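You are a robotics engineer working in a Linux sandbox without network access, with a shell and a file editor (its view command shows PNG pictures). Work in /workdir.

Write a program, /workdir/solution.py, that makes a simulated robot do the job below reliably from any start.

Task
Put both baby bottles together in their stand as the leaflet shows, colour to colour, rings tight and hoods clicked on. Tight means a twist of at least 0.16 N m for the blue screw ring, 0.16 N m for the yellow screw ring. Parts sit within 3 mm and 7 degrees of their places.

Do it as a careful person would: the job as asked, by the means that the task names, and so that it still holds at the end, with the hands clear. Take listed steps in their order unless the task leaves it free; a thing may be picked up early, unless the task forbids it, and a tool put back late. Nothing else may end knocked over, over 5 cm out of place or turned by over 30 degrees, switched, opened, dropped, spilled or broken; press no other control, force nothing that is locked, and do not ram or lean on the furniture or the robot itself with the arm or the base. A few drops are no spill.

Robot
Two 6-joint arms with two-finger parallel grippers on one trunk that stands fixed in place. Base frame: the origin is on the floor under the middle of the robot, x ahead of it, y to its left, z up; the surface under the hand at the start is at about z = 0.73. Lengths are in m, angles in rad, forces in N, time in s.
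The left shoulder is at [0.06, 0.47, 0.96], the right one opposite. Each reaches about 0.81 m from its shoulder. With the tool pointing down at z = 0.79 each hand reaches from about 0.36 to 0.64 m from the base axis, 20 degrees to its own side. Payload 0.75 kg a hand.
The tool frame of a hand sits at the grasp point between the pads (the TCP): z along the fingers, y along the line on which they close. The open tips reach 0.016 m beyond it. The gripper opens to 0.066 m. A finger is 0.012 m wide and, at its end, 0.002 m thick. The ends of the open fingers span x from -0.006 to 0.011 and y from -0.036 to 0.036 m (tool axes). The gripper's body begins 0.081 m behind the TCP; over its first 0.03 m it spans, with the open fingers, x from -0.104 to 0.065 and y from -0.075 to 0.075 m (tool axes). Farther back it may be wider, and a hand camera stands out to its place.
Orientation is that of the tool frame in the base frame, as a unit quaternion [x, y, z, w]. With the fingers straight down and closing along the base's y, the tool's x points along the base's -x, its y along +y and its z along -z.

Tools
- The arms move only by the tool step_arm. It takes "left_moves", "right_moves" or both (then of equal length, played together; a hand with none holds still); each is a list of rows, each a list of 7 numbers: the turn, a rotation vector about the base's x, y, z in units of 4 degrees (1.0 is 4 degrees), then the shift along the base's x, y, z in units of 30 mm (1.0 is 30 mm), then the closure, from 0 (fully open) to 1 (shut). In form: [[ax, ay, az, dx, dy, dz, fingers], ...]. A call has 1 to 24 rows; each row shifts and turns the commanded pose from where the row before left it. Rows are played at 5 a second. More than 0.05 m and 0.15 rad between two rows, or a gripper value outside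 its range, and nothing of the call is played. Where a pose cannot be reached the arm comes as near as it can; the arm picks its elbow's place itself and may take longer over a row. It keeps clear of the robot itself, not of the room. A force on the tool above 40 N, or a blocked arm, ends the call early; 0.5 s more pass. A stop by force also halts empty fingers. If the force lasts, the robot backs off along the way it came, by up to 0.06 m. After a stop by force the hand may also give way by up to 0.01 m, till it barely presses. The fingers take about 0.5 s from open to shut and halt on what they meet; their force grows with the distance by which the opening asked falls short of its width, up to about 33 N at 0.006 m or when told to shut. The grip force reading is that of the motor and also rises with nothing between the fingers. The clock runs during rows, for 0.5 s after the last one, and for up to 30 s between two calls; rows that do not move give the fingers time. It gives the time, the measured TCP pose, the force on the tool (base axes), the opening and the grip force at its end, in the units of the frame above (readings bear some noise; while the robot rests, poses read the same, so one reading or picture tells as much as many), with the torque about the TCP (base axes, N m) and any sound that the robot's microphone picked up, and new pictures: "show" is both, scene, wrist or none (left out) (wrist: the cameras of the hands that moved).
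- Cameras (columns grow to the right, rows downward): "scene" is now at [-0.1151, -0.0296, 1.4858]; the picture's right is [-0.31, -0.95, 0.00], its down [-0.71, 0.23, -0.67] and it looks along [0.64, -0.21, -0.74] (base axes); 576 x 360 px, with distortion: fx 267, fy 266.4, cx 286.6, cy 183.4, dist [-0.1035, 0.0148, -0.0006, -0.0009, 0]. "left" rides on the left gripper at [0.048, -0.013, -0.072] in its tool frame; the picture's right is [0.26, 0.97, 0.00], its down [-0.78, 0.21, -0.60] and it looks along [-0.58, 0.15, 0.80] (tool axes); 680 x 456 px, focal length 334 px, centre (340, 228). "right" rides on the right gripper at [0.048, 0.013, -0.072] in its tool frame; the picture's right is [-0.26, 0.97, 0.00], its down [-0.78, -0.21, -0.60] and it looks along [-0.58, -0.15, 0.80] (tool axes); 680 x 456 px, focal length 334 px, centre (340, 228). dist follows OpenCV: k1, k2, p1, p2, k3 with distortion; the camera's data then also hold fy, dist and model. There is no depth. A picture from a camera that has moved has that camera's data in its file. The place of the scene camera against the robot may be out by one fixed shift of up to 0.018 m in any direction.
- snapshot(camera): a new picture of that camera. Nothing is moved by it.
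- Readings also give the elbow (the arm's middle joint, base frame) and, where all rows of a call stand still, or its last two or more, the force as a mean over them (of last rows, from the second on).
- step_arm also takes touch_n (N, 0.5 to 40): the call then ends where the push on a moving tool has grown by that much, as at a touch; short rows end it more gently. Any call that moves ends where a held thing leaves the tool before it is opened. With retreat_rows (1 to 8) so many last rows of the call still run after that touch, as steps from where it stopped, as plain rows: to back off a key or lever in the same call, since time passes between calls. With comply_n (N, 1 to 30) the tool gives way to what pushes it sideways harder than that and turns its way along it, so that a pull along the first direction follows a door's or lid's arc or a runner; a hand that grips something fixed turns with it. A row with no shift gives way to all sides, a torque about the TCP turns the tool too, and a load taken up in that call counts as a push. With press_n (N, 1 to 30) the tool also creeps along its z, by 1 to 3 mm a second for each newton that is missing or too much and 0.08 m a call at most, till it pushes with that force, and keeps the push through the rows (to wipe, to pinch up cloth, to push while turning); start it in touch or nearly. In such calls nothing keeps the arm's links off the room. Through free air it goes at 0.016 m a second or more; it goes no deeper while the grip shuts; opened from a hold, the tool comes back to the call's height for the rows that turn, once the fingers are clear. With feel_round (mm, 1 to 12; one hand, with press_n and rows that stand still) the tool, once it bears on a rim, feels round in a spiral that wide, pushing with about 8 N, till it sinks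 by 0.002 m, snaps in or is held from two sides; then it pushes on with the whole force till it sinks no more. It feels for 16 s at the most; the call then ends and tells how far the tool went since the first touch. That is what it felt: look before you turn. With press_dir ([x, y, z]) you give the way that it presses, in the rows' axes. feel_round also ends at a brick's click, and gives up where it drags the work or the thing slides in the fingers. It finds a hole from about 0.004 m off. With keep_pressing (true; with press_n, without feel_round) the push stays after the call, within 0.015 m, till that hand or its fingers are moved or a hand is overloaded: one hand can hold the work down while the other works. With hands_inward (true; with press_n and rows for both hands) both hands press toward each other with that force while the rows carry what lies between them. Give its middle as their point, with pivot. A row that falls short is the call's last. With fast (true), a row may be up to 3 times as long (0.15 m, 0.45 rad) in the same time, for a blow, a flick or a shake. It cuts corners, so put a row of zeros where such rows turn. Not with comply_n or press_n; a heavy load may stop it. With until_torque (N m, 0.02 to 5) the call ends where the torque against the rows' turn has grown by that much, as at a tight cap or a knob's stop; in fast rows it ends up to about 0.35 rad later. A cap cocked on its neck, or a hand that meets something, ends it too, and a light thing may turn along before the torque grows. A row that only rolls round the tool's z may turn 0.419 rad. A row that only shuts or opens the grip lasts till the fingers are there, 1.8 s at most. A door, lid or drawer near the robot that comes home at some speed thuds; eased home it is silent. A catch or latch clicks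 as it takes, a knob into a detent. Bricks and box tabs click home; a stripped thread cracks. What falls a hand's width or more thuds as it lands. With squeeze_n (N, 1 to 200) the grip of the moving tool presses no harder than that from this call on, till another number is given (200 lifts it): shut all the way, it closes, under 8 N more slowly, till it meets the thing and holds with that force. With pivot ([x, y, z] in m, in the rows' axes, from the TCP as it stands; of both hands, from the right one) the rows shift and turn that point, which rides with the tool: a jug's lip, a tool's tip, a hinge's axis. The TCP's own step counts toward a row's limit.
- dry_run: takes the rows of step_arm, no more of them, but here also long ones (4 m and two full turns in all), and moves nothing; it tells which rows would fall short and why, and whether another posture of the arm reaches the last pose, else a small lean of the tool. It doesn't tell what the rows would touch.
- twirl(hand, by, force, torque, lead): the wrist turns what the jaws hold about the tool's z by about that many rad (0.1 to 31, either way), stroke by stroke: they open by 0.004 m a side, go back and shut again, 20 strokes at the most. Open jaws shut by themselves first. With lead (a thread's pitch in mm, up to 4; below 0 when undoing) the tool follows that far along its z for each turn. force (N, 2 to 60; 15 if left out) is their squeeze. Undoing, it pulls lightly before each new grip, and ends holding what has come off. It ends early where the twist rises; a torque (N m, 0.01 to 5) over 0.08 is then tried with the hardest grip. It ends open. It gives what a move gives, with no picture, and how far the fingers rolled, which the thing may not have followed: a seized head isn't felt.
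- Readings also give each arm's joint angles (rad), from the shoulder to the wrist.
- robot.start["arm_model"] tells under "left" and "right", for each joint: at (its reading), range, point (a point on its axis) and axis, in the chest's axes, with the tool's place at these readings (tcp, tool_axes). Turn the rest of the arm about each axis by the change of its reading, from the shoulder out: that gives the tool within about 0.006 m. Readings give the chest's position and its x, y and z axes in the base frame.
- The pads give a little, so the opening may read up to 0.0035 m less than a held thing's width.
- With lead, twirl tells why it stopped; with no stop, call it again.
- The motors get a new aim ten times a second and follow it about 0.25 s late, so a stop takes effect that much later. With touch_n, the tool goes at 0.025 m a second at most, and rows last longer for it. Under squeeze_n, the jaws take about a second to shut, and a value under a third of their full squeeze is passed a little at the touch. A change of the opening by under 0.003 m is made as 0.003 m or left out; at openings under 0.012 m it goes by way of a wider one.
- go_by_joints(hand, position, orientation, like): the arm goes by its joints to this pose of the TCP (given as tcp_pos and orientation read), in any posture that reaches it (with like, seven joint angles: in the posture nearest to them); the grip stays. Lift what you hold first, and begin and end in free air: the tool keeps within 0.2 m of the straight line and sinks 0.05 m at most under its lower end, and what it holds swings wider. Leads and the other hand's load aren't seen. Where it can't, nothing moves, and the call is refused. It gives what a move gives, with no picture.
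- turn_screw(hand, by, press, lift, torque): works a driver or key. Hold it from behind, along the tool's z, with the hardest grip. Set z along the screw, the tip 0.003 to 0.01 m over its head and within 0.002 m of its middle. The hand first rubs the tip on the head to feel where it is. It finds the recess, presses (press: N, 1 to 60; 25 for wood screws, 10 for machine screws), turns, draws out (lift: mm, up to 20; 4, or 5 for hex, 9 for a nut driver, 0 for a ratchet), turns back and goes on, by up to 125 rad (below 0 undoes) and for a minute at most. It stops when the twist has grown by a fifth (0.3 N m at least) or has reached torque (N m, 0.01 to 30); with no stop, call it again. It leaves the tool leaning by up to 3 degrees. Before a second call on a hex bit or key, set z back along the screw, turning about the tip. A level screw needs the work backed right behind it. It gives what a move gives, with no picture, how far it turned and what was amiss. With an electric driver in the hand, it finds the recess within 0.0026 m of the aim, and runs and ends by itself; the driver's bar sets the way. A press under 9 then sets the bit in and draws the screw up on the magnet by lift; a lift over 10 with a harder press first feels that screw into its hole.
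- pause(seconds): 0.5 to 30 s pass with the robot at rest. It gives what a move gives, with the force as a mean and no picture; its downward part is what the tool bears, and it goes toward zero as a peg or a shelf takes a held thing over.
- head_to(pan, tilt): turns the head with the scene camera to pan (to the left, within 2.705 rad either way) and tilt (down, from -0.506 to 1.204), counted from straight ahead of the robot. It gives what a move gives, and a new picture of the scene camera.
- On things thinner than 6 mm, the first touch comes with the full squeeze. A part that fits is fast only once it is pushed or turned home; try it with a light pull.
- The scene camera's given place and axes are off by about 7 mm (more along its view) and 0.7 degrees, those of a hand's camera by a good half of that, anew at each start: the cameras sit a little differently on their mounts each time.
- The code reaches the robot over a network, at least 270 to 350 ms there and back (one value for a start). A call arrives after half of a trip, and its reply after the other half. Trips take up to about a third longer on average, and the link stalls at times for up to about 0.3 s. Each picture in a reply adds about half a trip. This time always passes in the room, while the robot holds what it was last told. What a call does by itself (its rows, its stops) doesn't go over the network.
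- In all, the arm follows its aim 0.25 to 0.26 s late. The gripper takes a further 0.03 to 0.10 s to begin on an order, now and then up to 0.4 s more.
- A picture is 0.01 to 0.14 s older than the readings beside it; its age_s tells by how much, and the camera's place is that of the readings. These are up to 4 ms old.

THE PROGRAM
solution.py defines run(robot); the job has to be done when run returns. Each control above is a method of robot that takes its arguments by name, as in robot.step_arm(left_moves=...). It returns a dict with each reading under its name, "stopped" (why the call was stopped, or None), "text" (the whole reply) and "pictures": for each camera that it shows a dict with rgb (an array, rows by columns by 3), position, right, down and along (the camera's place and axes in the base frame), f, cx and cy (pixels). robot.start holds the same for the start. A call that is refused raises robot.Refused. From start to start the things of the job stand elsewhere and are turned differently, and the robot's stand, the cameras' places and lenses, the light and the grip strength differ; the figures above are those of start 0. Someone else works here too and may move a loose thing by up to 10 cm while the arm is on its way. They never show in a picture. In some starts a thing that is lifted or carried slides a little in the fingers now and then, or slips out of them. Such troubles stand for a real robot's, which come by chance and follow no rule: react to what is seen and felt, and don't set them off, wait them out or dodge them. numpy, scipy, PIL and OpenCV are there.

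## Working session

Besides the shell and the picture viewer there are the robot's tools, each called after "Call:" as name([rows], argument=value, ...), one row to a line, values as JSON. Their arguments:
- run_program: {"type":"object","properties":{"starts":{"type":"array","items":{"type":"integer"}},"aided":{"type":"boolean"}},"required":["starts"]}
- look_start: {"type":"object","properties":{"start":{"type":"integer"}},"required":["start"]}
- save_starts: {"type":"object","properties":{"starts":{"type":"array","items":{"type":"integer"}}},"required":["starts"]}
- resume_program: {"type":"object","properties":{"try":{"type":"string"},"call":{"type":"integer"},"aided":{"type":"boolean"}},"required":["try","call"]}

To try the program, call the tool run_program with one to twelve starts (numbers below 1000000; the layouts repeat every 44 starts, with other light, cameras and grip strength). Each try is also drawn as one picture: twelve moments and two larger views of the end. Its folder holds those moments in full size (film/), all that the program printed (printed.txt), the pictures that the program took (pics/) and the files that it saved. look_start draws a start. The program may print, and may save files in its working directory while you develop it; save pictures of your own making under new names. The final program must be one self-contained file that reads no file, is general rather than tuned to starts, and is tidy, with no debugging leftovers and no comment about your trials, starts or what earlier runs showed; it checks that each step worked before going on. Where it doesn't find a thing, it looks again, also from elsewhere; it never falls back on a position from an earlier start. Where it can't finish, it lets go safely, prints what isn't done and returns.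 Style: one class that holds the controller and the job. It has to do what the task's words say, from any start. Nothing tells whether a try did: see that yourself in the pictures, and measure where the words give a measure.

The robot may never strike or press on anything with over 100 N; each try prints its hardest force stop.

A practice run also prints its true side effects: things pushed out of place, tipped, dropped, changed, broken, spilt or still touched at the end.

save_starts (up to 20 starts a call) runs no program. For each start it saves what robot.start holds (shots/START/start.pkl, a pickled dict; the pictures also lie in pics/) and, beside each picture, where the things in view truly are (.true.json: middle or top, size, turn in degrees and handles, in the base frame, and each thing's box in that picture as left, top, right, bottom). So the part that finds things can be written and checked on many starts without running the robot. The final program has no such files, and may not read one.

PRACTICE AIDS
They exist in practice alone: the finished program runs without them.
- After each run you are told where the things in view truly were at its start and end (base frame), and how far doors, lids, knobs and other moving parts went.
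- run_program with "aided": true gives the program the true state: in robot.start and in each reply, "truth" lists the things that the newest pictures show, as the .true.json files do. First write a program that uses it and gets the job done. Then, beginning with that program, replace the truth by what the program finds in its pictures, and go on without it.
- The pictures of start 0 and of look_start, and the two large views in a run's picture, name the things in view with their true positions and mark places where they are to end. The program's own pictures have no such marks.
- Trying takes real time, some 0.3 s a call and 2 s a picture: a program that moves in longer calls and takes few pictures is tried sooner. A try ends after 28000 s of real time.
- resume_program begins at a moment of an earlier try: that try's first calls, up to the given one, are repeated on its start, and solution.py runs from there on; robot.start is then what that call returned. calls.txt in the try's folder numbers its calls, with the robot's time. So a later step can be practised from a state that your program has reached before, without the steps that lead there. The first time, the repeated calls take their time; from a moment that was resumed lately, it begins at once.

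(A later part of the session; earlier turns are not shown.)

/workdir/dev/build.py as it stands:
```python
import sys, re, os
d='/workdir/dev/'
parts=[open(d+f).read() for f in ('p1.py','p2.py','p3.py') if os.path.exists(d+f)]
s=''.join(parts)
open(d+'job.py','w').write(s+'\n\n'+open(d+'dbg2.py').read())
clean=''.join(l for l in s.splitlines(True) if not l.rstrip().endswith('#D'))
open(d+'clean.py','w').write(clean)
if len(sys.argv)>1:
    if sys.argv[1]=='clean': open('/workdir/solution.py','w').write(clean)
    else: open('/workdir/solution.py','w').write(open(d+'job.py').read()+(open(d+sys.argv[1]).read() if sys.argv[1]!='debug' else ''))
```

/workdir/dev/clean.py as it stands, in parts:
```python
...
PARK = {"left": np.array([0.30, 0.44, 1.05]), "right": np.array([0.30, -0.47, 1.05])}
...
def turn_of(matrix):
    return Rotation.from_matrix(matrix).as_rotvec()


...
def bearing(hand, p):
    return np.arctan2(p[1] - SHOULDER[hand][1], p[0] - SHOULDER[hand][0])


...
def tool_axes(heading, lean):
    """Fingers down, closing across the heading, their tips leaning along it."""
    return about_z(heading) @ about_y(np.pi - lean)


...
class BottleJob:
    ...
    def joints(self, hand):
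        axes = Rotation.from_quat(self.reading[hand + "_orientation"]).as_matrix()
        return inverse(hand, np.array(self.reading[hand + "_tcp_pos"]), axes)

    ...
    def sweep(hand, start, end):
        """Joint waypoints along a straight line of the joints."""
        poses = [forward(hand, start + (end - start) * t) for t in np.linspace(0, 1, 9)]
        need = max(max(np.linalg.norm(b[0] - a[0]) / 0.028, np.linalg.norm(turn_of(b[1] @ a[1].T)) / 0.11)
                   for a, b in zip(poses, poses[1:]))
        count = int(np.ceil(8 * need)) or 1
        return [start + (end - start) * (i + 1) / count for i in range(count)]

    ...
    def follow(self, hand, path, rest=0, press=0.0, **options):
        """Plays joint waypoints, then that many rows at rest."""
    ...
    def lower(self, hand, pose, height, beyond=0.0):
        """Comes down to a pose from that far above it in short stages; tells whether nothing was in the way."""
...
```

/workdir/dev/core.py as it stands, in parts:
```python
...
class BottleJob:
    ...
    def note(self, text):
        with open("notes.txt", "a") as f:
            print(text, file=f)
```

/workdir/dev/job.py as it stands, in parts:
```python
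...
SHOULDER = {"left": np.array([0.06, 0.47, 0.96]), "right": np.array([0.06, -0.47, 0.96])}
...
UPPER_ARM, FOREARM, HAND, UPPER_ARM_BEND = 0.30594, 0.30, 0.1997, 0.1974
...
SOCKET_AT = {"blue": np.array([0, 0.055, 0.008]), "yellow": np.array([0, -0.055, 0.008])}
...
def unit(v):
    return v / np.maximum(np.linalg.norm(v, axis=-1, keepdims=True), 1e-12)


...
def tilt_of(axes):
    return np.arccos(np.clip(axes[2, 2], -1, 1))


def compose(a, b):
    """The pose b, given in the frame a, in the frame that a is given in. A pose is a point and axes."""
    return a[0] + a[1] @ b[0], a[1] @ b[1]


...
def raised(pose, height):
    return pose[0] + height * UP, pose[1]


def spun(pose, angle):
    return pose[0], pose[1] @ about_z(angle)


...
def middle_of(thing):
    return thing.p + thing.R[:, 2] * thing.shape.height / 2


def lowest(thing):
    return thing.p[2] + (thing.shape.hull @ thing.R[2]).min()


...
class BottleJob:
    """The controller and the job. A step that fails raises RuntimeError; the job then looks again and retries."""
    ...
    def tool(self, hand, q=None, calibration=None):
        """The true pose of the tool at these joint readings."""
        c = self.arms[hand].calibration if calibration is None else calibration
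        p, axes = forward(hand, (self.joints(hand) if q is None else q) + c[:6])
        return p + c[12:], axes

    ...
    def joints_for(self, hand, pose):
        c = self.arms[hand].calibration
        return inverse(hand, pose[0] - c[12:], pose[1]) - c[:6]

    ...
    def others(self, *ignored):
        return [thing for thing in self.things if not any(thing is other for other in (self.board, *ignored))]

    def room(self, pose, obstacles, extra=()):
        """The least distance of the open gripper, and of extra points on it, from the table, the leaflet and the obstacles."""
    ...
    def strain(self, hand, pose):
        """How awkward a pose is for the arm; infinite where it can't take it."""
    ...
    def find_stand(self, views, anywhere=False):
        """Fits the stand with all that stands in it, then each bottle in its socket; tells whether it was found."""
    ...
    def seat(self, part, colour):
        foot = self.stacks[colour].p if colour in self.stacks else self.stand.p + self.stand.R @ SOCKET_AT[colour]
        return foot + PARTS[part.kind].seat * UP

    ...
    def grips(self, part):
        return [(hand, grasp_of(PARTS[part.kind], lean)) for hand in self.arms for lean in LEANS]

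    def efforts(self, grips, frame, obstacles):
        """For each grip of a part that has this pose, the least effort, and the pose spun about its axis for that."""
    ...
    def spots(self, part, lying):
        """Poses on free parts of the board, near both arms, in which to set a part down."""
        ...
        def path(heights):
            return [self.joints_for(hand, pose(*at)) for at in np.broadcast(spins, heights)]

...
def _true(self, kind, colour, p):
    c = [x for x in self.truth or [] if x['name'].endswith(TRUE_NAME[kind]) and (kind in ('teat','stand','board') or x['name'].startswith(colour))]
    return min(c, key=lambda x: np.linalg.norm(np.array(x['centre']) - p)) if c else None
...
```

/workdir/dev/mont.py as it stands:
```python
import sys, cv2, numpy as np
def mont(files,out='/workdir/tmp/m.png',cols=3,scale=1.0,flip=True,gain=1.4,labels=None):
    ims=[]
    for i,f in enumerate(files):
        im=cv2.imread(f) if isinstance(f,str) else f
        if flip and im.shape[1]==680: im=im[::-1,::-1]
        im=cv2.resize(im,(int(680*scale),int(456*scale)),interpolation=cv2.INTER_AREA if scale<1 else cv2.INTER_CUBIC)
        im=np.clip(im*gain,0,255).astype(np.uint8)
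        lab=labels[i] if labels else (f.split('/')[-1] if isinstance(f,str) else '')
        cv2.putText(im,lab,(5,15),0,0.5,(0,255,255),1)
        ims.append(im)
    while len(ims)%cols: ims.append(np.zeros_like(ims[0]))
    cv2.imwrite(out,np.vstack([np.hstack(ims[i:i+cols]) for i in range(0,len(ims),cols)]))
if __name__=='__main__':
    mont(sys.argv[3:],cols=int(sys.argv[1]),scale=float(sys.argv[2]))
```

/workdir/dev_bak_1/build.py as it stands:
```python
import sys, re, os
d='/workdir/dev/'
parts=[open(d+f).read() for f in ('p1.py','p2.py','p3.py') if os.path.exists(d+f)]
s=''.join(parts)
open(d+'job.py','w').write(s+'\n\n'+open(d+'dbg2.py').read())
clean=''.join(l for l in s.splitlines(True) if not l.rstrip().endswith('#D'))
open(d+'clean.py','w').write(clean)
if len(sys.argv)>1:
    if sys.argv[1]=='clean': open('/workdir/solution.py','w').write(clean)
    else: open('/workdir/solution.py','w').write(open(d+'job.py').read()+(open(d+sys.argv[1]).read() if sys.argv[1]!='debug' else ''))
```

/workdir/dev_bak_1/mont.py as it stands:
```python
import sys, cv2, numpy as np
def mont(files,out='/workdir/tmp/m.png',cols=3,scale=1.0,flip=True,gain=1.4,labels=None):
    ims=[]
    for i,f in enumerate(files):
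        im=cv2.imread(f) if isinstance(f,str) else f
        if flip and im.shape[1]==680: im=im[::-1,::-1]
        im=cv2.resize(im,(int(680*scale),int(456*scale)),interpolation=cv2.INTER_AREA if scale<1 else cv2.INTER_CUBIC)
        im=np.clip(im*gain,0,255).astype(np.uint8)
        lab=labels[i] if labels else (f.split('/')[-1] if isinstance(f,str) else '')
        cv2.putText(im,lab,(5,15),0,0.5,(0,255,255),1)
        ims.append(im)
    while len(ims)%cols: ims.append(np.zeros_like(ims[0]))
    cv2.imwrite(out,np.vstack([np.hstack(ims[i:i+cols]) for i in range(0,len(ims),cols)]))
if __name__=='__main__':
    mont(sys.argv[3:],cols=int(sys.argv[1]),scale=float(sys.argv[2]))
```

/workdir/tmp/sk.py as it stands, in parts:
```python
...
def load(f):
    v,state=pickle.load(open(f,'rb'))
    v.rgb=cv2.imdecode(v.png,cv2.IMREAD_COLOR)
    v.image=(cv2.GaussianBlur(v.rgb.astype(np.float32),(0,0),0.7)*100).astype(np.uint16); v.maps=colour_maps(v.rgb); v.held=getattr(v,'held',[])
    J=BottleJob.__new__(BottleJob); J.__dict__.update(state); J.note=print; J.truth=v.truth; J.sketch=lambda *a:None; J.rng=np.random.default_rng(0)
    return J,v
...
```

```bash
cd /workdir; for r in 033_start0 033_start1 033_start2 033_start13 032_start0; do echo "-- $r"; sed -n '/put the ring/,/tighten the/p' runs/$r/notes.txt | grep -A3 "lined up" | grep "lined up\|lower\|on seat" | cut -c1-120; done; sed -n '/def deliver/,/def on_seat/p' dev_bak_1/p3.py
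```

```text
-- 033_start0
      lined up 0.014 [-1.5 -0.3  0.4] tilt 0.008 TRUE d [0. 1.] z 0.868 tilt 1 mine z 0.8698
      lined up 0.014 [ 0.5 -0.1  1. ] tilt 0.005 TRUE d [1. 0.] z 0.869 tilt 0 mine z 0.8704
      lower 8 miss [-1.2 -0.3 -1. ] F [-1.2, -1.7, 3.7] w 0.0533
      lower 2 miss [-1.1 -1.5 -4.8] F [3.3, 3.2, 11.2] w 0.0533
      lowered miss [-1.3 -1.6 -4.7] F [-3.7, -3.4, 13.3] w 0.0533
      lined up 0 [0.7 0.9 3.9] tilt 0.187 TRUE d [3. 2.] z 0.851 tilt 12 mine z 0.8594
      lined up 0.014 [-0.7 -0.   8.5] tilt 0.025 TRUE d [ 0. -1.] z 0.869 tilt 15 mine z 0.8781
      lined up 0.014 [-1.   0.4  2.9] tilt 0.339 TRUE d [ 0. -1.] z 0.864 tilt 14 mine z 0.8725
      lined up 0.014 [-0.1 -0.5 -0.9] tilt 0.007 TRUE d [ 0. -1.] z 0.864 tilt 6 mine z 0.8691
      lower 8 miss [-0.1  1.4 -0.3] F [0.2, 1.2, 2.7] w 0.052
      lower 2 miss [-0.6  1.2 -0.9] F [0.0, 0.0, 4.0] w 0.052
      lowered miss [-2.4  0.2 -1.7] F [-0.4, -0.4, 6.6] w 0.052
      lined up 0 [ 2.5 -0.3  1.8] tilt 0.007 TRUE d [1. 1.] z 0.853 tilt 5 mine z 0.8578
   on seat 0.84 [-0.9  0.4  1.2] tilt 0.046 TRUE d [0. 0.] z 0.855 tilt 0 mine z 0.8578
      lined up 0.014 [-0.1 -0.1  1.5] tilt 0.004 TRUE d [1. 0.] z 0.869 tilt 1 mine z 0.8709
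      lower 8 miss [-1.  -0.1  0. ] F [0.5, 0.5, 4.2] w 0.0541
      lower 2 miss [-0.3 -0.1  0.5] F [0.4, 1.0, 3.8] w 0.0541
      lowered miss [-0.4  0.1 -0.6] F [-0.9, -0.1, 7.0] w 0.0541
      lined up 0 [ 0.  -0.2  1.1] tilt 0.003 TRUE d [1. 0.] z 0.854 tilt 1 mine z 0.8565
   on seat 0.86 [ 0.7 -0.3  1.1] tilt 0.036 TRUE d [0. 0.] z 0.855 tilt 0 mine z 0.8577
-- 033_start1
      lined up 0.014 [0.  0.4 0.6] tilt 0.003 TRUE d [1. 0.] z 0.869 tilt 1 mine z 0.8705
      lower 8 miss [-0.4  0.2 -0.9] F [2.9, -1.4, 2.2] w 0.0533
      lower 2 miss [-0.   0.  -0.1] F [1.5, -1.2, 1.9] w 0.0533
      lowered miss [-1.2  1.  -0.2] F [2.5, -1.0, 7.8] w 0.0533
      lined up 0 [ 1.2 -1.2  0.2] tilt 0.005 TRUE d [ 0. -1.] z 0.855 tilt 1 mine z 0.8561
   on seat 0.95 [-0.8  0.4  0.8] tilt 0.016 TRUE d [0. 0.] z 0.855 tilt 0 mine z 0.8564
      lined up 0.014 [-0.6 -1.1  0.9] tilt 0.013 TRUE d [1. 0.] z 0.87 tilt 1 mine z 0.8712
      lined up 0.014 [-0.3 -0.6  0.2] tilt 0.004 TRUE d [0. 0.] z 0.87 tilt 1 mine z 0.8705
      lower 8 miss [-0.2  0.5 -0.2] F [0.5, 0.6, 1.8] w 0.0541
      lower 2 miss [-0.6 -0.1 -4.2] F [0.6, 0.3, 5.0] w 0.0541
      lowered miss [-1.4 -0.6  0.4] F [-0.4, -0.1, 6.2] w 0.0541
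      lined up 0 [ 1.6  0.9 -0.2] tilt 0.016 TRUE d [2. 1.] z 0.855 tilt 2 mine z 0.8561
   on seat 0.91 [-0.3 -0.1 -0.2] tilt 0.012 TRUE d [0. 0.] z 0.855 tilt 0 mine z 0.8554
-- 033_start2
      lined up 0.014 [-0.2 -0.6 -0.1] tilt 0.008 TRUE d [ 0. -1.] z 0.869 tilt 1 mine z 0.8699
      lower 8 miss [-0.3  0.2 -0.9] F [-0.5, 1.4, 3.5] w 0.0534
      lower 2 miss [-0.3  0.4 -0.6] F [-0.8, -0.3, 2.4] w 0.0534
      lowered miss [-0.9 -0.3  1.1] F [1.5, 1.5, 6.0] w 0.0534
      lined up 0 [ 0.7  0.4 -0.9] tilt 0.013 TRUE d [1. 0.] z 0.855 tilt 1 mine z 0.8552
   on seat 0.88 [-0.4 -0.4  0.3] tilt 0.008 TRUE d [0. 0.] z 0.855 tilt 0 mine z 0.8556
      lined up 0.014 [-0.9  0.1  0.8] tilt 0.011 TRUE d [-1. -1.] z 0.87 tilt 1 mine z 0.8706
      lined up 0.014 [-0.6 -0.5 -0.7] tilt 0.005 TRUE d [-1. -1.] z 0.869 tilt 0 mine z 0.8692
      lower 8 miss [ 0.2 -0.1 -1. ] F [0.7, 1.4, 1.4] w 0.0539
      lower 2 miss [ 0.3 -0.  -0.7] F [-0.2, 1.0, 2.5] w 0.0539
      lowered miss [-0.5 -0.2  0.8] F [-0.4, 1.1, 5.1] w 0.0539
      lined up 0 [ 0.6  0.5 -0.5] tilt 0.012 TRUE d [0. 0.] z 0.855 tilt 0 mine z 0.8553
   on seat 0.90 [-0.1  0.  -0.1] tilt 0.013 TRUE d [0. 0.] z 0.855 tilt 0 mine z 0.8556
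-- 033_start13
      lined up 0.014 [-0.2 -0.4 -0.2] tilt 0.012 TRUE d [1. 0.] z 0.869 tilt 2 mine z 0.8699
      lower 8 miss [-0.1  0.7  1.3] F [1.0, 1.1, 2.8] w 0.0533
      lower 2 miss [ 0.6  0.6 -1.4] F [0.1, -0.5, 2.3] w 0.0533
      lowered miss [-0.1  0.1  0.6] F [-1.0, 0.2, 6.4] w 0.0533
      lined up 0 [ 0.1  0.1 -0.4] tilt 0.016 TRUE d [1. 0.] z 0.855 tilt 1 mine z 0.8557
   on seat 0.88 [-0.8  0.3  0.4] tilt 0.014 TRUE d [0. 0.] z 0.855 tilt 0 mine z 0.8564
-- 032_start0
    def deliver(self, hand, colour, axes):
        """Lines the held part up over its seat, by eye, and lets it down."""
        arm = self.arms[hand]
        part, hold, self.sounds = arm.load, PARTS[arm.load.kind], ""

        def pose(height):
            return compose((self.seat(part, colour) + height * UP, axes), arm.grasp)

        self.travel(hand, pose(hold.clear + 0.024))
        self.inspect(hand, self.base(colour))
        self.settle(hand, pose(hold.clear), invert(arm.grasp)[0], 0.003)
        self.inspect(hand, self.base(colour))
        for _ in range(4):
            self.settle(hand, pose(hold.gap), invert(arm.grasp)[0], hold.within)
            self.inspect(hand)
            miss = part.p - self.seat(part, colour) - hold.gap * UP
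            self.note(f"      lined up {np.round(miss * 1000, 1)} tilt {tilt_of(part.R):.3f} {self.true_offset(part, colour)}")  #D
            if np.linalg.norm(miss[:2]) < 1.5 * hold.within and abs(miss[2]) < 0.003 and tilt_of(part.R) < 0.05:
                self.put_down(hand, (self.seat(part, colour), axes), hold.gap)
                return self.on_seat(part, colour, [self.hand_view(hand)]) or self.on_seat(part, colour, self.study(part.p))
        raise RuntimeError(f"the {part.name} can't be lined up with its seat")

    def on_seat(self, part, colour, views):
```

```bash
cd /workdir; ls runs/035_start41/dbg/cp* runs/035_start0/dbg/cp*; cat > tmp/cp.py <<'E'
import sys; sys.path.insert(0,'dev')
from job import *
robot=SimpleNamespace(start=pickle.load(open('shots/0/start.pkl','rb')))
def load_cp(f):
    J=BottleJob(robot); J.__dict__.update(pickle.load(open(f,'rb'))); J.note=print; return J
E
python3 - <<'E'
import sys; sys.path.insert(0,'tmp')
from cp import *
J=load_cp('runs/035_start41/dbg/cp_121.pkl')
t=[p for p in J.loose if p.kind=='teat' and p.p[0]>.5][0]
print(t.p,t.R[:,2],np.degrees(tilt_of(t.R)),lowest(t), J.board.p)
for name,obs in (('all',J.others(t)),('none',[])):
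  res=[]
  for hand,grasp in J.grips(t):
    for spin in np.arange(72)*np.pi/36:
        pose=compose(spun((t.p,t.R),spin),grasp)
        if pose[1][2,2]>-.2: continue
        s=max(J.strain(hand,pose),J.strain(hand,raised(pose,.085)))
        if s<np.inf: res.append((round(J.room(pose,obs),4),hand,round(np.pi-tilt_of(grasp[1]),2),round(spin,2),round(s,2),round(np.pi-tilt_of(pose[1]),2),round(pose[1][2,1],2)))
  print(name,sorted(res)[::-1][:6])
E
grep "plan\|early" runs/035_start41/notes.txt | cut -c1-150
```

```text
runs/035_start0/dbg/cp_0.pkl
runs/035_start0/dbg/cp_116.pkl
runs/035_start0/dbg/cp_146.pkl
runs/035_start0/dbg/cp_46.pkl
runs/035_start0/dbg/cp_82.pkl
runs/035_start41/dbg/cp_0.pkl
runs/035_start41/dbg/cp_121.pkl
runs/035_start41/dbg/cp_46.pkl
runs/035_start41/dbg/cp_86.pkl
[ 0.59594059 -0.15349009  0.75377294] [ 0.93112259  0.01838015 -0.3642429 ] 111.36099707797294 0.730383200928883 [ 0.42399669 -0.11603166  0.72894533]
all [(0.0186, 'right', 2.2, 0.09, 0.28, 0.27, 0.09), (0.0158, 'right', 2.2, 0.17, 0.21, 0.3, 0.17), (0.0135, 'right', 2.4, 6.11, 0.21, 0.48, -0.16), (0.0126, 'right', 2.4, 6.2, 0.16, 0.46, -0.07), (0.0119, 'right', 2.4, 0.0, 0.12, 0.46, 0.01), (0.0114, 'right', 2.4, 0.09, 0.11, 0.46, 0.09)]
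none [(0.0211, 'right', 2.6, 0.0, 0.24, 0.66, 0.01), (0.0211, 'right', 2.4, 3.14, 0.28, 0.46, -0.01), (0.0211, 'right', 2.4, 0.0, 0.12, 0.46, 0.01), (0.0187, 'right', 2.4, 6.2, 0.16, 0.46, -0.07), (0.0187, 'right', 2.4, 3.05, 0.33, 0.46, 0.07), (0.0186, 'right', 2.6, 6.2, 0.2, 0.66, -0.07)]
   plan blue bottle->blue right lean 0.40 cost 0.22+0.17 from [ 0.555 -0.07   0.74 ] to [ 0.454 -0.061  0.747] tilt 0.00 early False
   plan blue bottle->blue right lean 0.38 cost 0.00+0.15 from [ 0.548 -0.076  0.741] to [ 0.454 -0.061  0.747] tilt 0.00 early False
   plan yellow bottle->yellow right lean 0.00 cost 0.01+0.02 from [ 0.534 -0.295  0.741] to [ 0.453 -0.172  0.748] tilt 0.00 early False
   plan yellow bottle->yellow right lean 0.01 cost 0.00+0.02 from [ 0.528 -0.299  0.75 ] to [ 0.453 -0.172  0.748] tilt 0.00 early False
```

View /workdir/runs/035_start41/film.png

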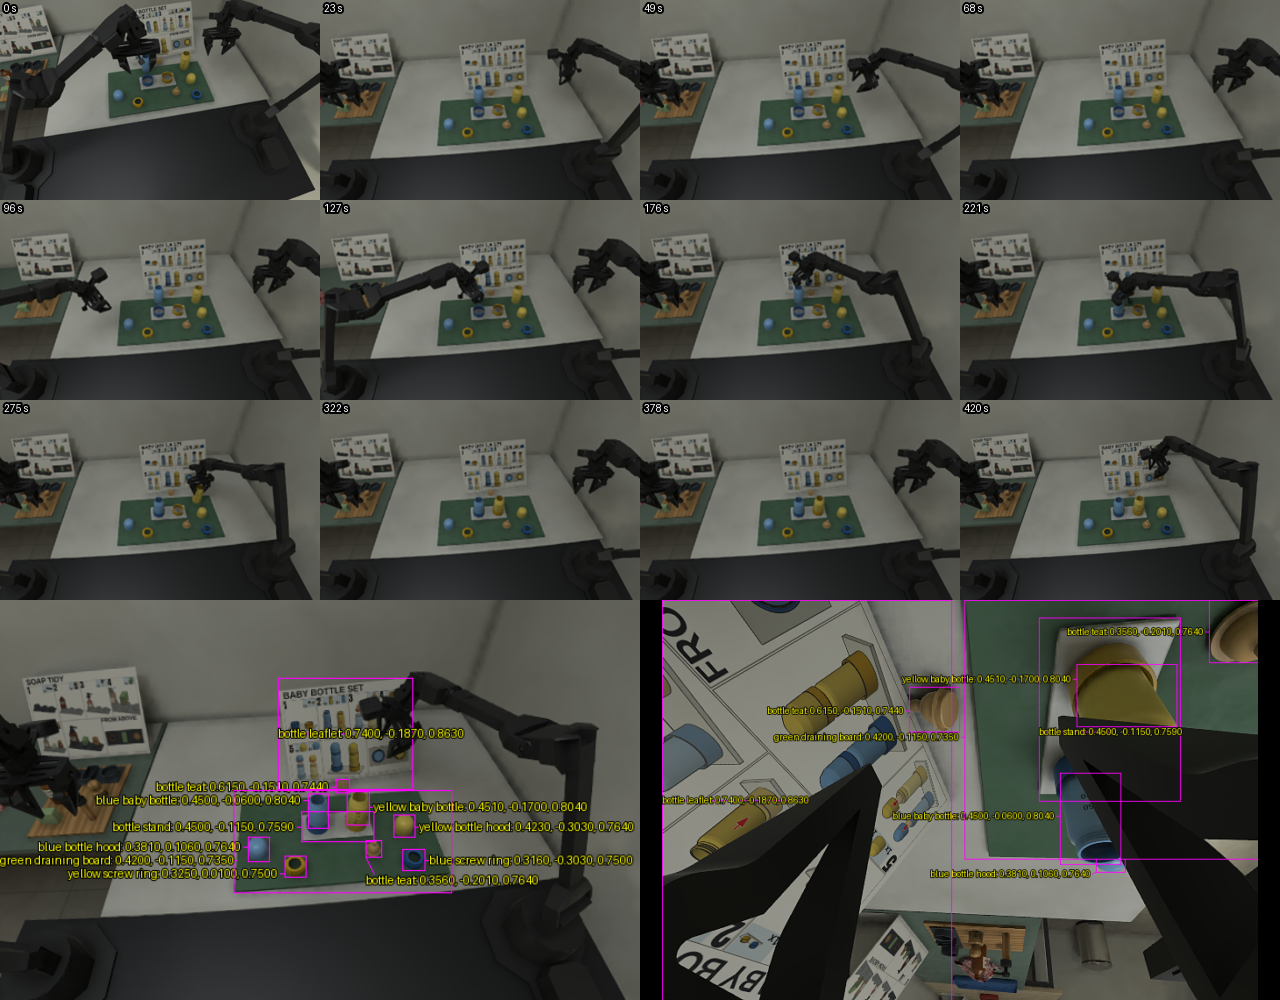

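```bash
cd /workdir; cat > tmp/fin.py <<'E'
import sys; sys.path.insert(0,'tmp')
from sk import *
from job import _true
rows={}
for run in sys.argv[1:]:
    for f in sorted(glob.glob(f'runs/{run}/dbg/0*_held.pkl')):
        J,v=load(f); msg=[]; J.note=msg.append
        hand=[h for h,x in J.arms.items() if x.load][0]; part=J.arms[hand].load
        colour=min(SOCKET_AT,key=lambda c:np.linalg.norm((J.seat(part,c)-part.p)[:2]))
        d=part.p-J.seat(part,colour)
        if np.linalg.norm(d[:2])>.004 or d[2]<.008 or part.kind=='bottle': continue
        a=_true(J,part.kind,part.colour,middle_of(part)); b=_true(J,'bottle',colour,part.p)
        if not(a and b) or a['tilt']>3: continue
        true=(np.array(a['centre'])-b['centre'])[:2]
        x=unit(J.tool(hand,v.q)[1][:2,0]); B=np.array([x,[-x[1],x[0]]])
        e0=B@((middle_of(part)-J.seat(part,colour))[:2]-true)*1000
        v.held=[part]; J.find_stand([v])
        e1=B@((middle_of(part)-J.seat(part,colour))[:2]-true)*1000
        rows.setdefault((part.kind,d[2]>.02),[]).append(np.r_[e0,e1])
        if part.kind=='ring': print(run,f[-13:-9],part.kind,round(d[2]*1000),np.round(e0,1),np.round(e1,1),msg[-1].split()[1])
for k,r in rows.items(): r=np.array(r); print(k,len(r),'mean',np.round(r.mean(0),2),'sd',np.round(r.std(0),2))
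E
python3 tmp/fin.py 035_start0 035_start13 035_start5 033_start1 033_start2 033_start13 033_start0
python3 - <<'E'
import sys; sys.path.insert(0,'tmp')
from sk import *
J,v=load('runs/035_start13/dbg/0221_held.pkl'); hand='right'; arm=J.arms[hand]
tables=[J.efforts([(hand,arm.grasp)],spot,J.others(arm.load)) for spot in J.spots(arm.load,True)]
costs,frames=min(tables,key=lambda t:t[0][0]); pose=compose(frames[0],arm.grasp)
print(costs,frames[0][0],tilt_of(frames[0][1]),J.joints_for(hand,pose),np.linalg.norm(pose[0]-HAND*pose[1][:,2]-SHOULDER[hand]))
r=pickle.load(open('shots/0/start.pkl','rb'))
for j in r['arm_model']['right']['joints'] if 'joints' in r['arm_model']['right'] else r['arm_model']['right']: print(j)
E
```

```text
035_start13 0216 ring 13 [ 0.2 -0.6] [-0.7  1. ] 0.59
035_start13 0218 ring 13 [ 0.2 -0.8] [-0.6  0.2] 0.58
035_start5 0212 ring 13 [2.5 2. ] [-0.7  0.8] 0.80
035_start5 0247 ring 15 [0.6 0. ] [0.5 0.2] 0.81
035_start5 0401 ring 13 [0.7 0.6] [0.1 0.4] 0.81
033_start1 0239 ring 53 [0.6 0.8] [0.5 0.6] 0.75
033_start1 0244 ring 15 [1.  0.4] [1.2 1. ] 0.73
033_start1 0388 ring 65 [ 1.6 -0.3] [ 1.4 -0.4] 0.81
033_start1 0390 ring 58 [0.6 0.1] [ 1.3 -0.3] 0.79
033_start1 0395 ring 15 [ 1.8 -0.4] [0.2 0.7] 0.78
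033_start1 0399 ring 14 [0.6 0.3] [-0.6  0.9] 0.79
033_start2 0181 ring 72 [-0.2  0.3] [-0.3 -0.4] 0.91
033_start2 0183 ring 54 [-0.8 -0.2] [-0.4 -0.3] 0.83
033_start2 0187 ring 14 [-0.2 -0.4] [-1.3 -0.8] 0.82
033_start2 0328 ring 56 [-1.  -0.6] [-0.5 -0.4] 0.82
033_start2 0331 ring 15 [-0.7 -0.6] [-1.7  0.1] 0.76
033_start2 0334 ring 13 [-0.6  0. ] [-1.7  0.4] 0.77
033_start13 0205 ring 73 [-0.8 -1. ] [ 0.4 -0.5] 0.75
033_start13 0208 ring 58 [ 1.  -1.1] [ 1.2 -0.8] 0.73
033_start13 0214 ring 14 [ 0.8 -0.8] [ 0.2 -0.4] 0.69
033_start13 0395 ring 76 [4.7 6. ] [-0.8  0.5] 0.67
033_start13 0418 ring 76 [4.8 6.3] [-0.5  0.9] 0.67
033_start0 0188 ring 55 [1.2 0.3] [1.4 0.3] 0.70
033_start0 0194 ring 14 [ 1.9 -0.2] [ 1.4 -0. ] 0.62
033_start0 0199 ring 15 [ 0.5 -0.3] [-0.3 -0.3] 0.66
033_start0 0354 ring 69 [4.8 1.3] [0.2 1.2] 0.76
033_start0 0356 ring 56 [ 0.8 -0.2] [ 1.1 -0.3] 0.81
033_start0 0359 ring 16 [ 1.  -0.4] [ 0.9 -0. ] 0.67
('teat', False) 13 mean [ 0.41 -0.13  0.54 -0.12] sd [0.59 0.46 0.57 0.42]
('ring', False) 15 mean [ 0.68 -0.07 -0.21  0.28] sd [0.87 0.69 0.94 0.52]
('hood', False) 8 mean [-1.26  0.67 -0.17  0.57] sd [4.22 1.1  3.48 1.07]
('teat', True) 10 mean [ 0.27 -0.07  0.54 -0.11] sd [0.53 0.41 0.38 0.36]
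('ring', True) 13 mean [ 1.31  0.9   0.37 -0.  ] sd [2.03 2.33 0.78 0.58]
('hood', True) 14 mean [-3.56  4.06 -1.35  3.9 ] sd [17.34 18.49 16.96 18.51]
[0.04631707] [0.24988884 0.07885496 0.74      ] 0.0 [ 1.24782298  0.93218215  1.1094543  -0.02276151  0.88160667 -0.09620353] 0.5420771724339521
at
range
point
axis
slides
tcp
tool_axes
```

```bash
cd /workdir; cat > dev/r_dry.py <<'E'
def run(robot):
    J = BottleJob(robot); J.calls = 0
    J.board.p = np.array([.42, -.1, .73])
    for hand in ("left", "right"): J.follow(hand, J.sweep(hand, J.joints(hand), J.joints_for(hand, (PARK[hand], tool_axes(0, 0)))), 1)
    hand = "right"
    shown = set()
    for lean, spin, z in ((0, 0, .76), (0, 0, .8), (0, 0, .88), (.3, 0, .76), (0, 1.2, .76), (0, -1.2, .76)):
        for y in (-.45, -.3, -.15, 0, .08):
            s = ""
            for x in (.16, .19, .22, .25, .28, .31):
                p = np.array([x, y, z]); pose = p, tool_axes(bearing(hand, p) + spin, lean)
                if J.strain(hand, pose) == np.inf: s += " -"; continue
                rows = []; at = J.arms[hand].aim
                for to in ((np.array([.33, y, .95]), pose[1]), raised(pose, .05), pose):
                    rows.append([*(np.r_[turn_of(to[1] @ at[1].T), to[0] - at[0]] / np.repeat([np.radians(4), .03], 3)).tolist(), 0]); at = to
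                r = robot.dry_run(right_moves=rows); t = r["text"] if isinstance(r, dict) else str(r)
                bad = "short" in t and "no row" not in t.lower()
                s += " X" if bad else " ."
                J.note(f"{lean} {spin} {np.round(p, 2)} {t[:400]!r}")
            print(lean, spin, z, y, s)
E
python3 dev/build.py r_dry.py
```

```text
(no output)
```

Call:
run_program(starts=[13], aided=true)

```text
start 13: the program ran to its end; ended at 55 s after 127 calls; force stops 0; side effects: none; picture: runs/036_start13/film.png
truly, at the start (base frame, m): blue baby bottle middle [0.5, 0.098, 0.796], turned 70.0 degrees; bottle teat middle [0.304, -0.075, 0.764], turned 80.0 degrees; yellow baby bottle middle [0.455, -0.256, 0.796], turned -105.0 degrees; bottle teat middle [0.495, -0.089, 0.764], turned -43.0 degrees; blue screw ring middle [0.308, -0.265, 0.75], turned 42.0 degrees; blue bottle hood middle [0.38, 0.167, 0.764], turned 90.0 degrees; yellow screw ring middle [0.274, -0.168, 0.75], turned 61.0 degrees; yellow bottle hood middle [0.386, -0.344, 0.764], turned -92.0 degrees; bottle stand middle [0.4, -0.065, 0.759], turned -90.0 degrees; green draining board middle [0.37, -0.065, 0.735], turned -90.0 degrees
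truly, at the end (base frame, m): blue baby bottle middle [0.5, 0.098, 0.796], turned 70.0 degrees; bottle teat middle [0.304, -0.075, 0.764], turned 80.0 degrees; yellow baby bottle middle [0.455, -0.256, 0.796], turned -105.0 degrees; bottle teat middle [0.495, -0.089, 0.764], turned -43.0 degrees; blue screw ring middle [0.308, -0.265, 0.75], turned 42.0 degrees; blue bottle hood middle [0.38, 0.167, 0.764], turned 90.0 degrees; yellow screw ring middle [0.274, -0.168, 0.75], turned 61.0 degrees; yellow bottle hood middle [0.386, -0.344, 0.764], turned -92.0 degrees
0 0 0.76 -0.45  - - - - . .
0 0 0.76 -0.3  - - X . . .
0 0 0.76 -0.15  X X X . . .
0 0 0.76 0  X X X . . .
0 0 0.76 0.08  X X X X X -
0 0 0.8 -0.45  - - - - . .
0 0 0.8 -0.3  - - X . . .
0 0 0.8 -0.15  X X X . . .
0 0 0.8 0  X X X . . .
0 0 0.8 0.08  X X X X - -
0 0 0.88 -0.45  - - - - . .
0 0 0.88 -0.3  - . . . . .
0 0 0.88 -0.15  . . . . . .
0 0 0.88 0  . . . . . .
0 0 0.88 0.08  X X X - - -
0.3 0 0.76 -0.45  - - - - - -
0.3 0 0.76 -0.3  - - - - - -
0.3 0 0.76 -0.15  - - - - - -
0.3 0 0.76 0  X X X X . .
0.3 0 0.76 0.08  X X X X . .
0 1.2 0.76 -0.45  - - - - . .
0 1.2 0.76 -0.3  - - X . . .
0 1.2 0.76 -0.15  X X X . . .
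0 1.2 0.76 0  X X X . . .
0 1.2 0.76 0.08  X X X X X -
0 -1.2 0.76 -0.45  - - - - . .
0 -1.2 0.76 -0.3  - - X . . .
0 -1.2 0.76 -0.15  X X X . . .
0 -1.2 0.76 0  X X X . . .
0 -1.2 0.76 0.08  X X X X X -
```

```bash
cd /workdir; grep "^0 0 \[0.2[25]\|^0 0 \[ 0.2[25]\|^0.3 " runs/036_start13/notes.txt | cut -c1-420 | awk 'NR%2==1' | head -24
```

```text
0 0 [ 0.22 -0.3   0.76] "right hand would fall short: row 2, 3 (row 2: the arm would meet the robot's body; short by 0.007 m and 0.0 rad; no clear posture reaches the last pose from here; it does with the tool turned by [-0.384, 0.367, 0.0] rad about the base axes)"
0 0 [ 0.22 -0.15  0.76] "right hand would fall short: row 2, 3 (row 2: the arm would meet the robot's body; short by 0.011 m and 0.0 rad; no clear posture reaches the last pose from here; it does with the tool turned by [-0.157, 0.489, 0.0] rad about the base axes)"
0 0 [0.22 0.   0.76] "right hand would fall short: row 2, 3 (row 2: the arm would meet the robot's body; short by 0.011 m and 0.0 rad; no clear posture reaches the last pose from here; it does with the tool turned by [0.175, 0.489, 0.0] rad about the base axes)"
0 0 [0.22 0.08 0.76] 'right hand would fall short: row 1, 2, 3 (row 1: the arm is stretched; short by 0.045 m and 0.105 rad; no clear posture reaches the last pose from here)'
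0 0 [ 0.22 -0.3   0.8 ] "right hand would fall short: row 3 (row 3: the arm would meet the robot's body; short by 0.024 m and 0.0 rad; no clear posture reaches the last pose from here; it does with the tool turned by [0.0, 0.262, 0.0] rad about the base axes)"
0 0 [ 0.22 -0.15  0.8 ] "right hand would fall short: row 3 (row 3: the arm would meet the robot's body; short by 0.032 m and 0.0 rad; no clear posture reaches the last pose from here; it does with the tool turned by [-0.157, 0.489, 0.0] rad about the base axes)"
0 0 [0.22 0.   0.8 ] "right hand would fall short: row 3 (row 3: the arm would meet the robot's body; short by 0.031 m and 0.0 rad; no clear posture reaches the last pose from here; it does with the tool turned by [0.175, 0.489, 0.0] rad about the base axes)"
0 0 [0.22 0.08 0.8 ] 'right hand would fall short: row 1, 2, 3 (row 1: the arm is stretched; short by 0.045 m and 0.105 rad; no clear posture reaches the last pose from here)'
0 0 [ 0.22 -0.3   0.88] 'every row is in reach'
0 0 [ 0.22 -0.15  0.88] 'every row is in reach'
0 0 [0.22 0.   0.88] 'every row is in reach'
0 0 [0.22 0.08 0.88] 'right hand would fall short: row 1, 2 (row 1: the arm is stretched; short by 0.045 m and 0.105 rad; another posture of the arm reaches the last pose)'
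0.3 0 [0.19 0.   0.76] "right hand would fall short: row 2, 3 (row 2: the arm would meet the robot's body; short by 0.039 m and 0.0 rad; no clear posture reaches the last pose from here)"
0.3 0 [0.25 0.   0.76] "right hand would fall short: row 3 (row 3: the arm would meet the robot's body; short by 0.011 m and 0.0 rad; no clear posture reaches the last pose from here; it does with the tool turned by [-0.105, 0.227, 0.052] rad about the base axes)"
0.3 0 [0.31 0.   0.76] 'every row is in reach'
0.3 0 [0.19 0.08 0.76] "right hand would fall short: row 2, 3 (row 2: the arm would meet the robot's body; short by 0.04 m and 0.0 rad; no clear posture reaches the last pose from here)"
0.3 0 [0.25 0.08 0.76] "right hand would fall short: row 3 (row 3: the arm would meet the robot's body; short by 0.01 m and 0.0 rad; no clear posture reaches the last pose from here; it does with the tool turned by [-0.122, 0.227, 0.052] rad about the base axes)"
0.3 0 [0.31 0.08 0.76] 'every row is in reach'
```

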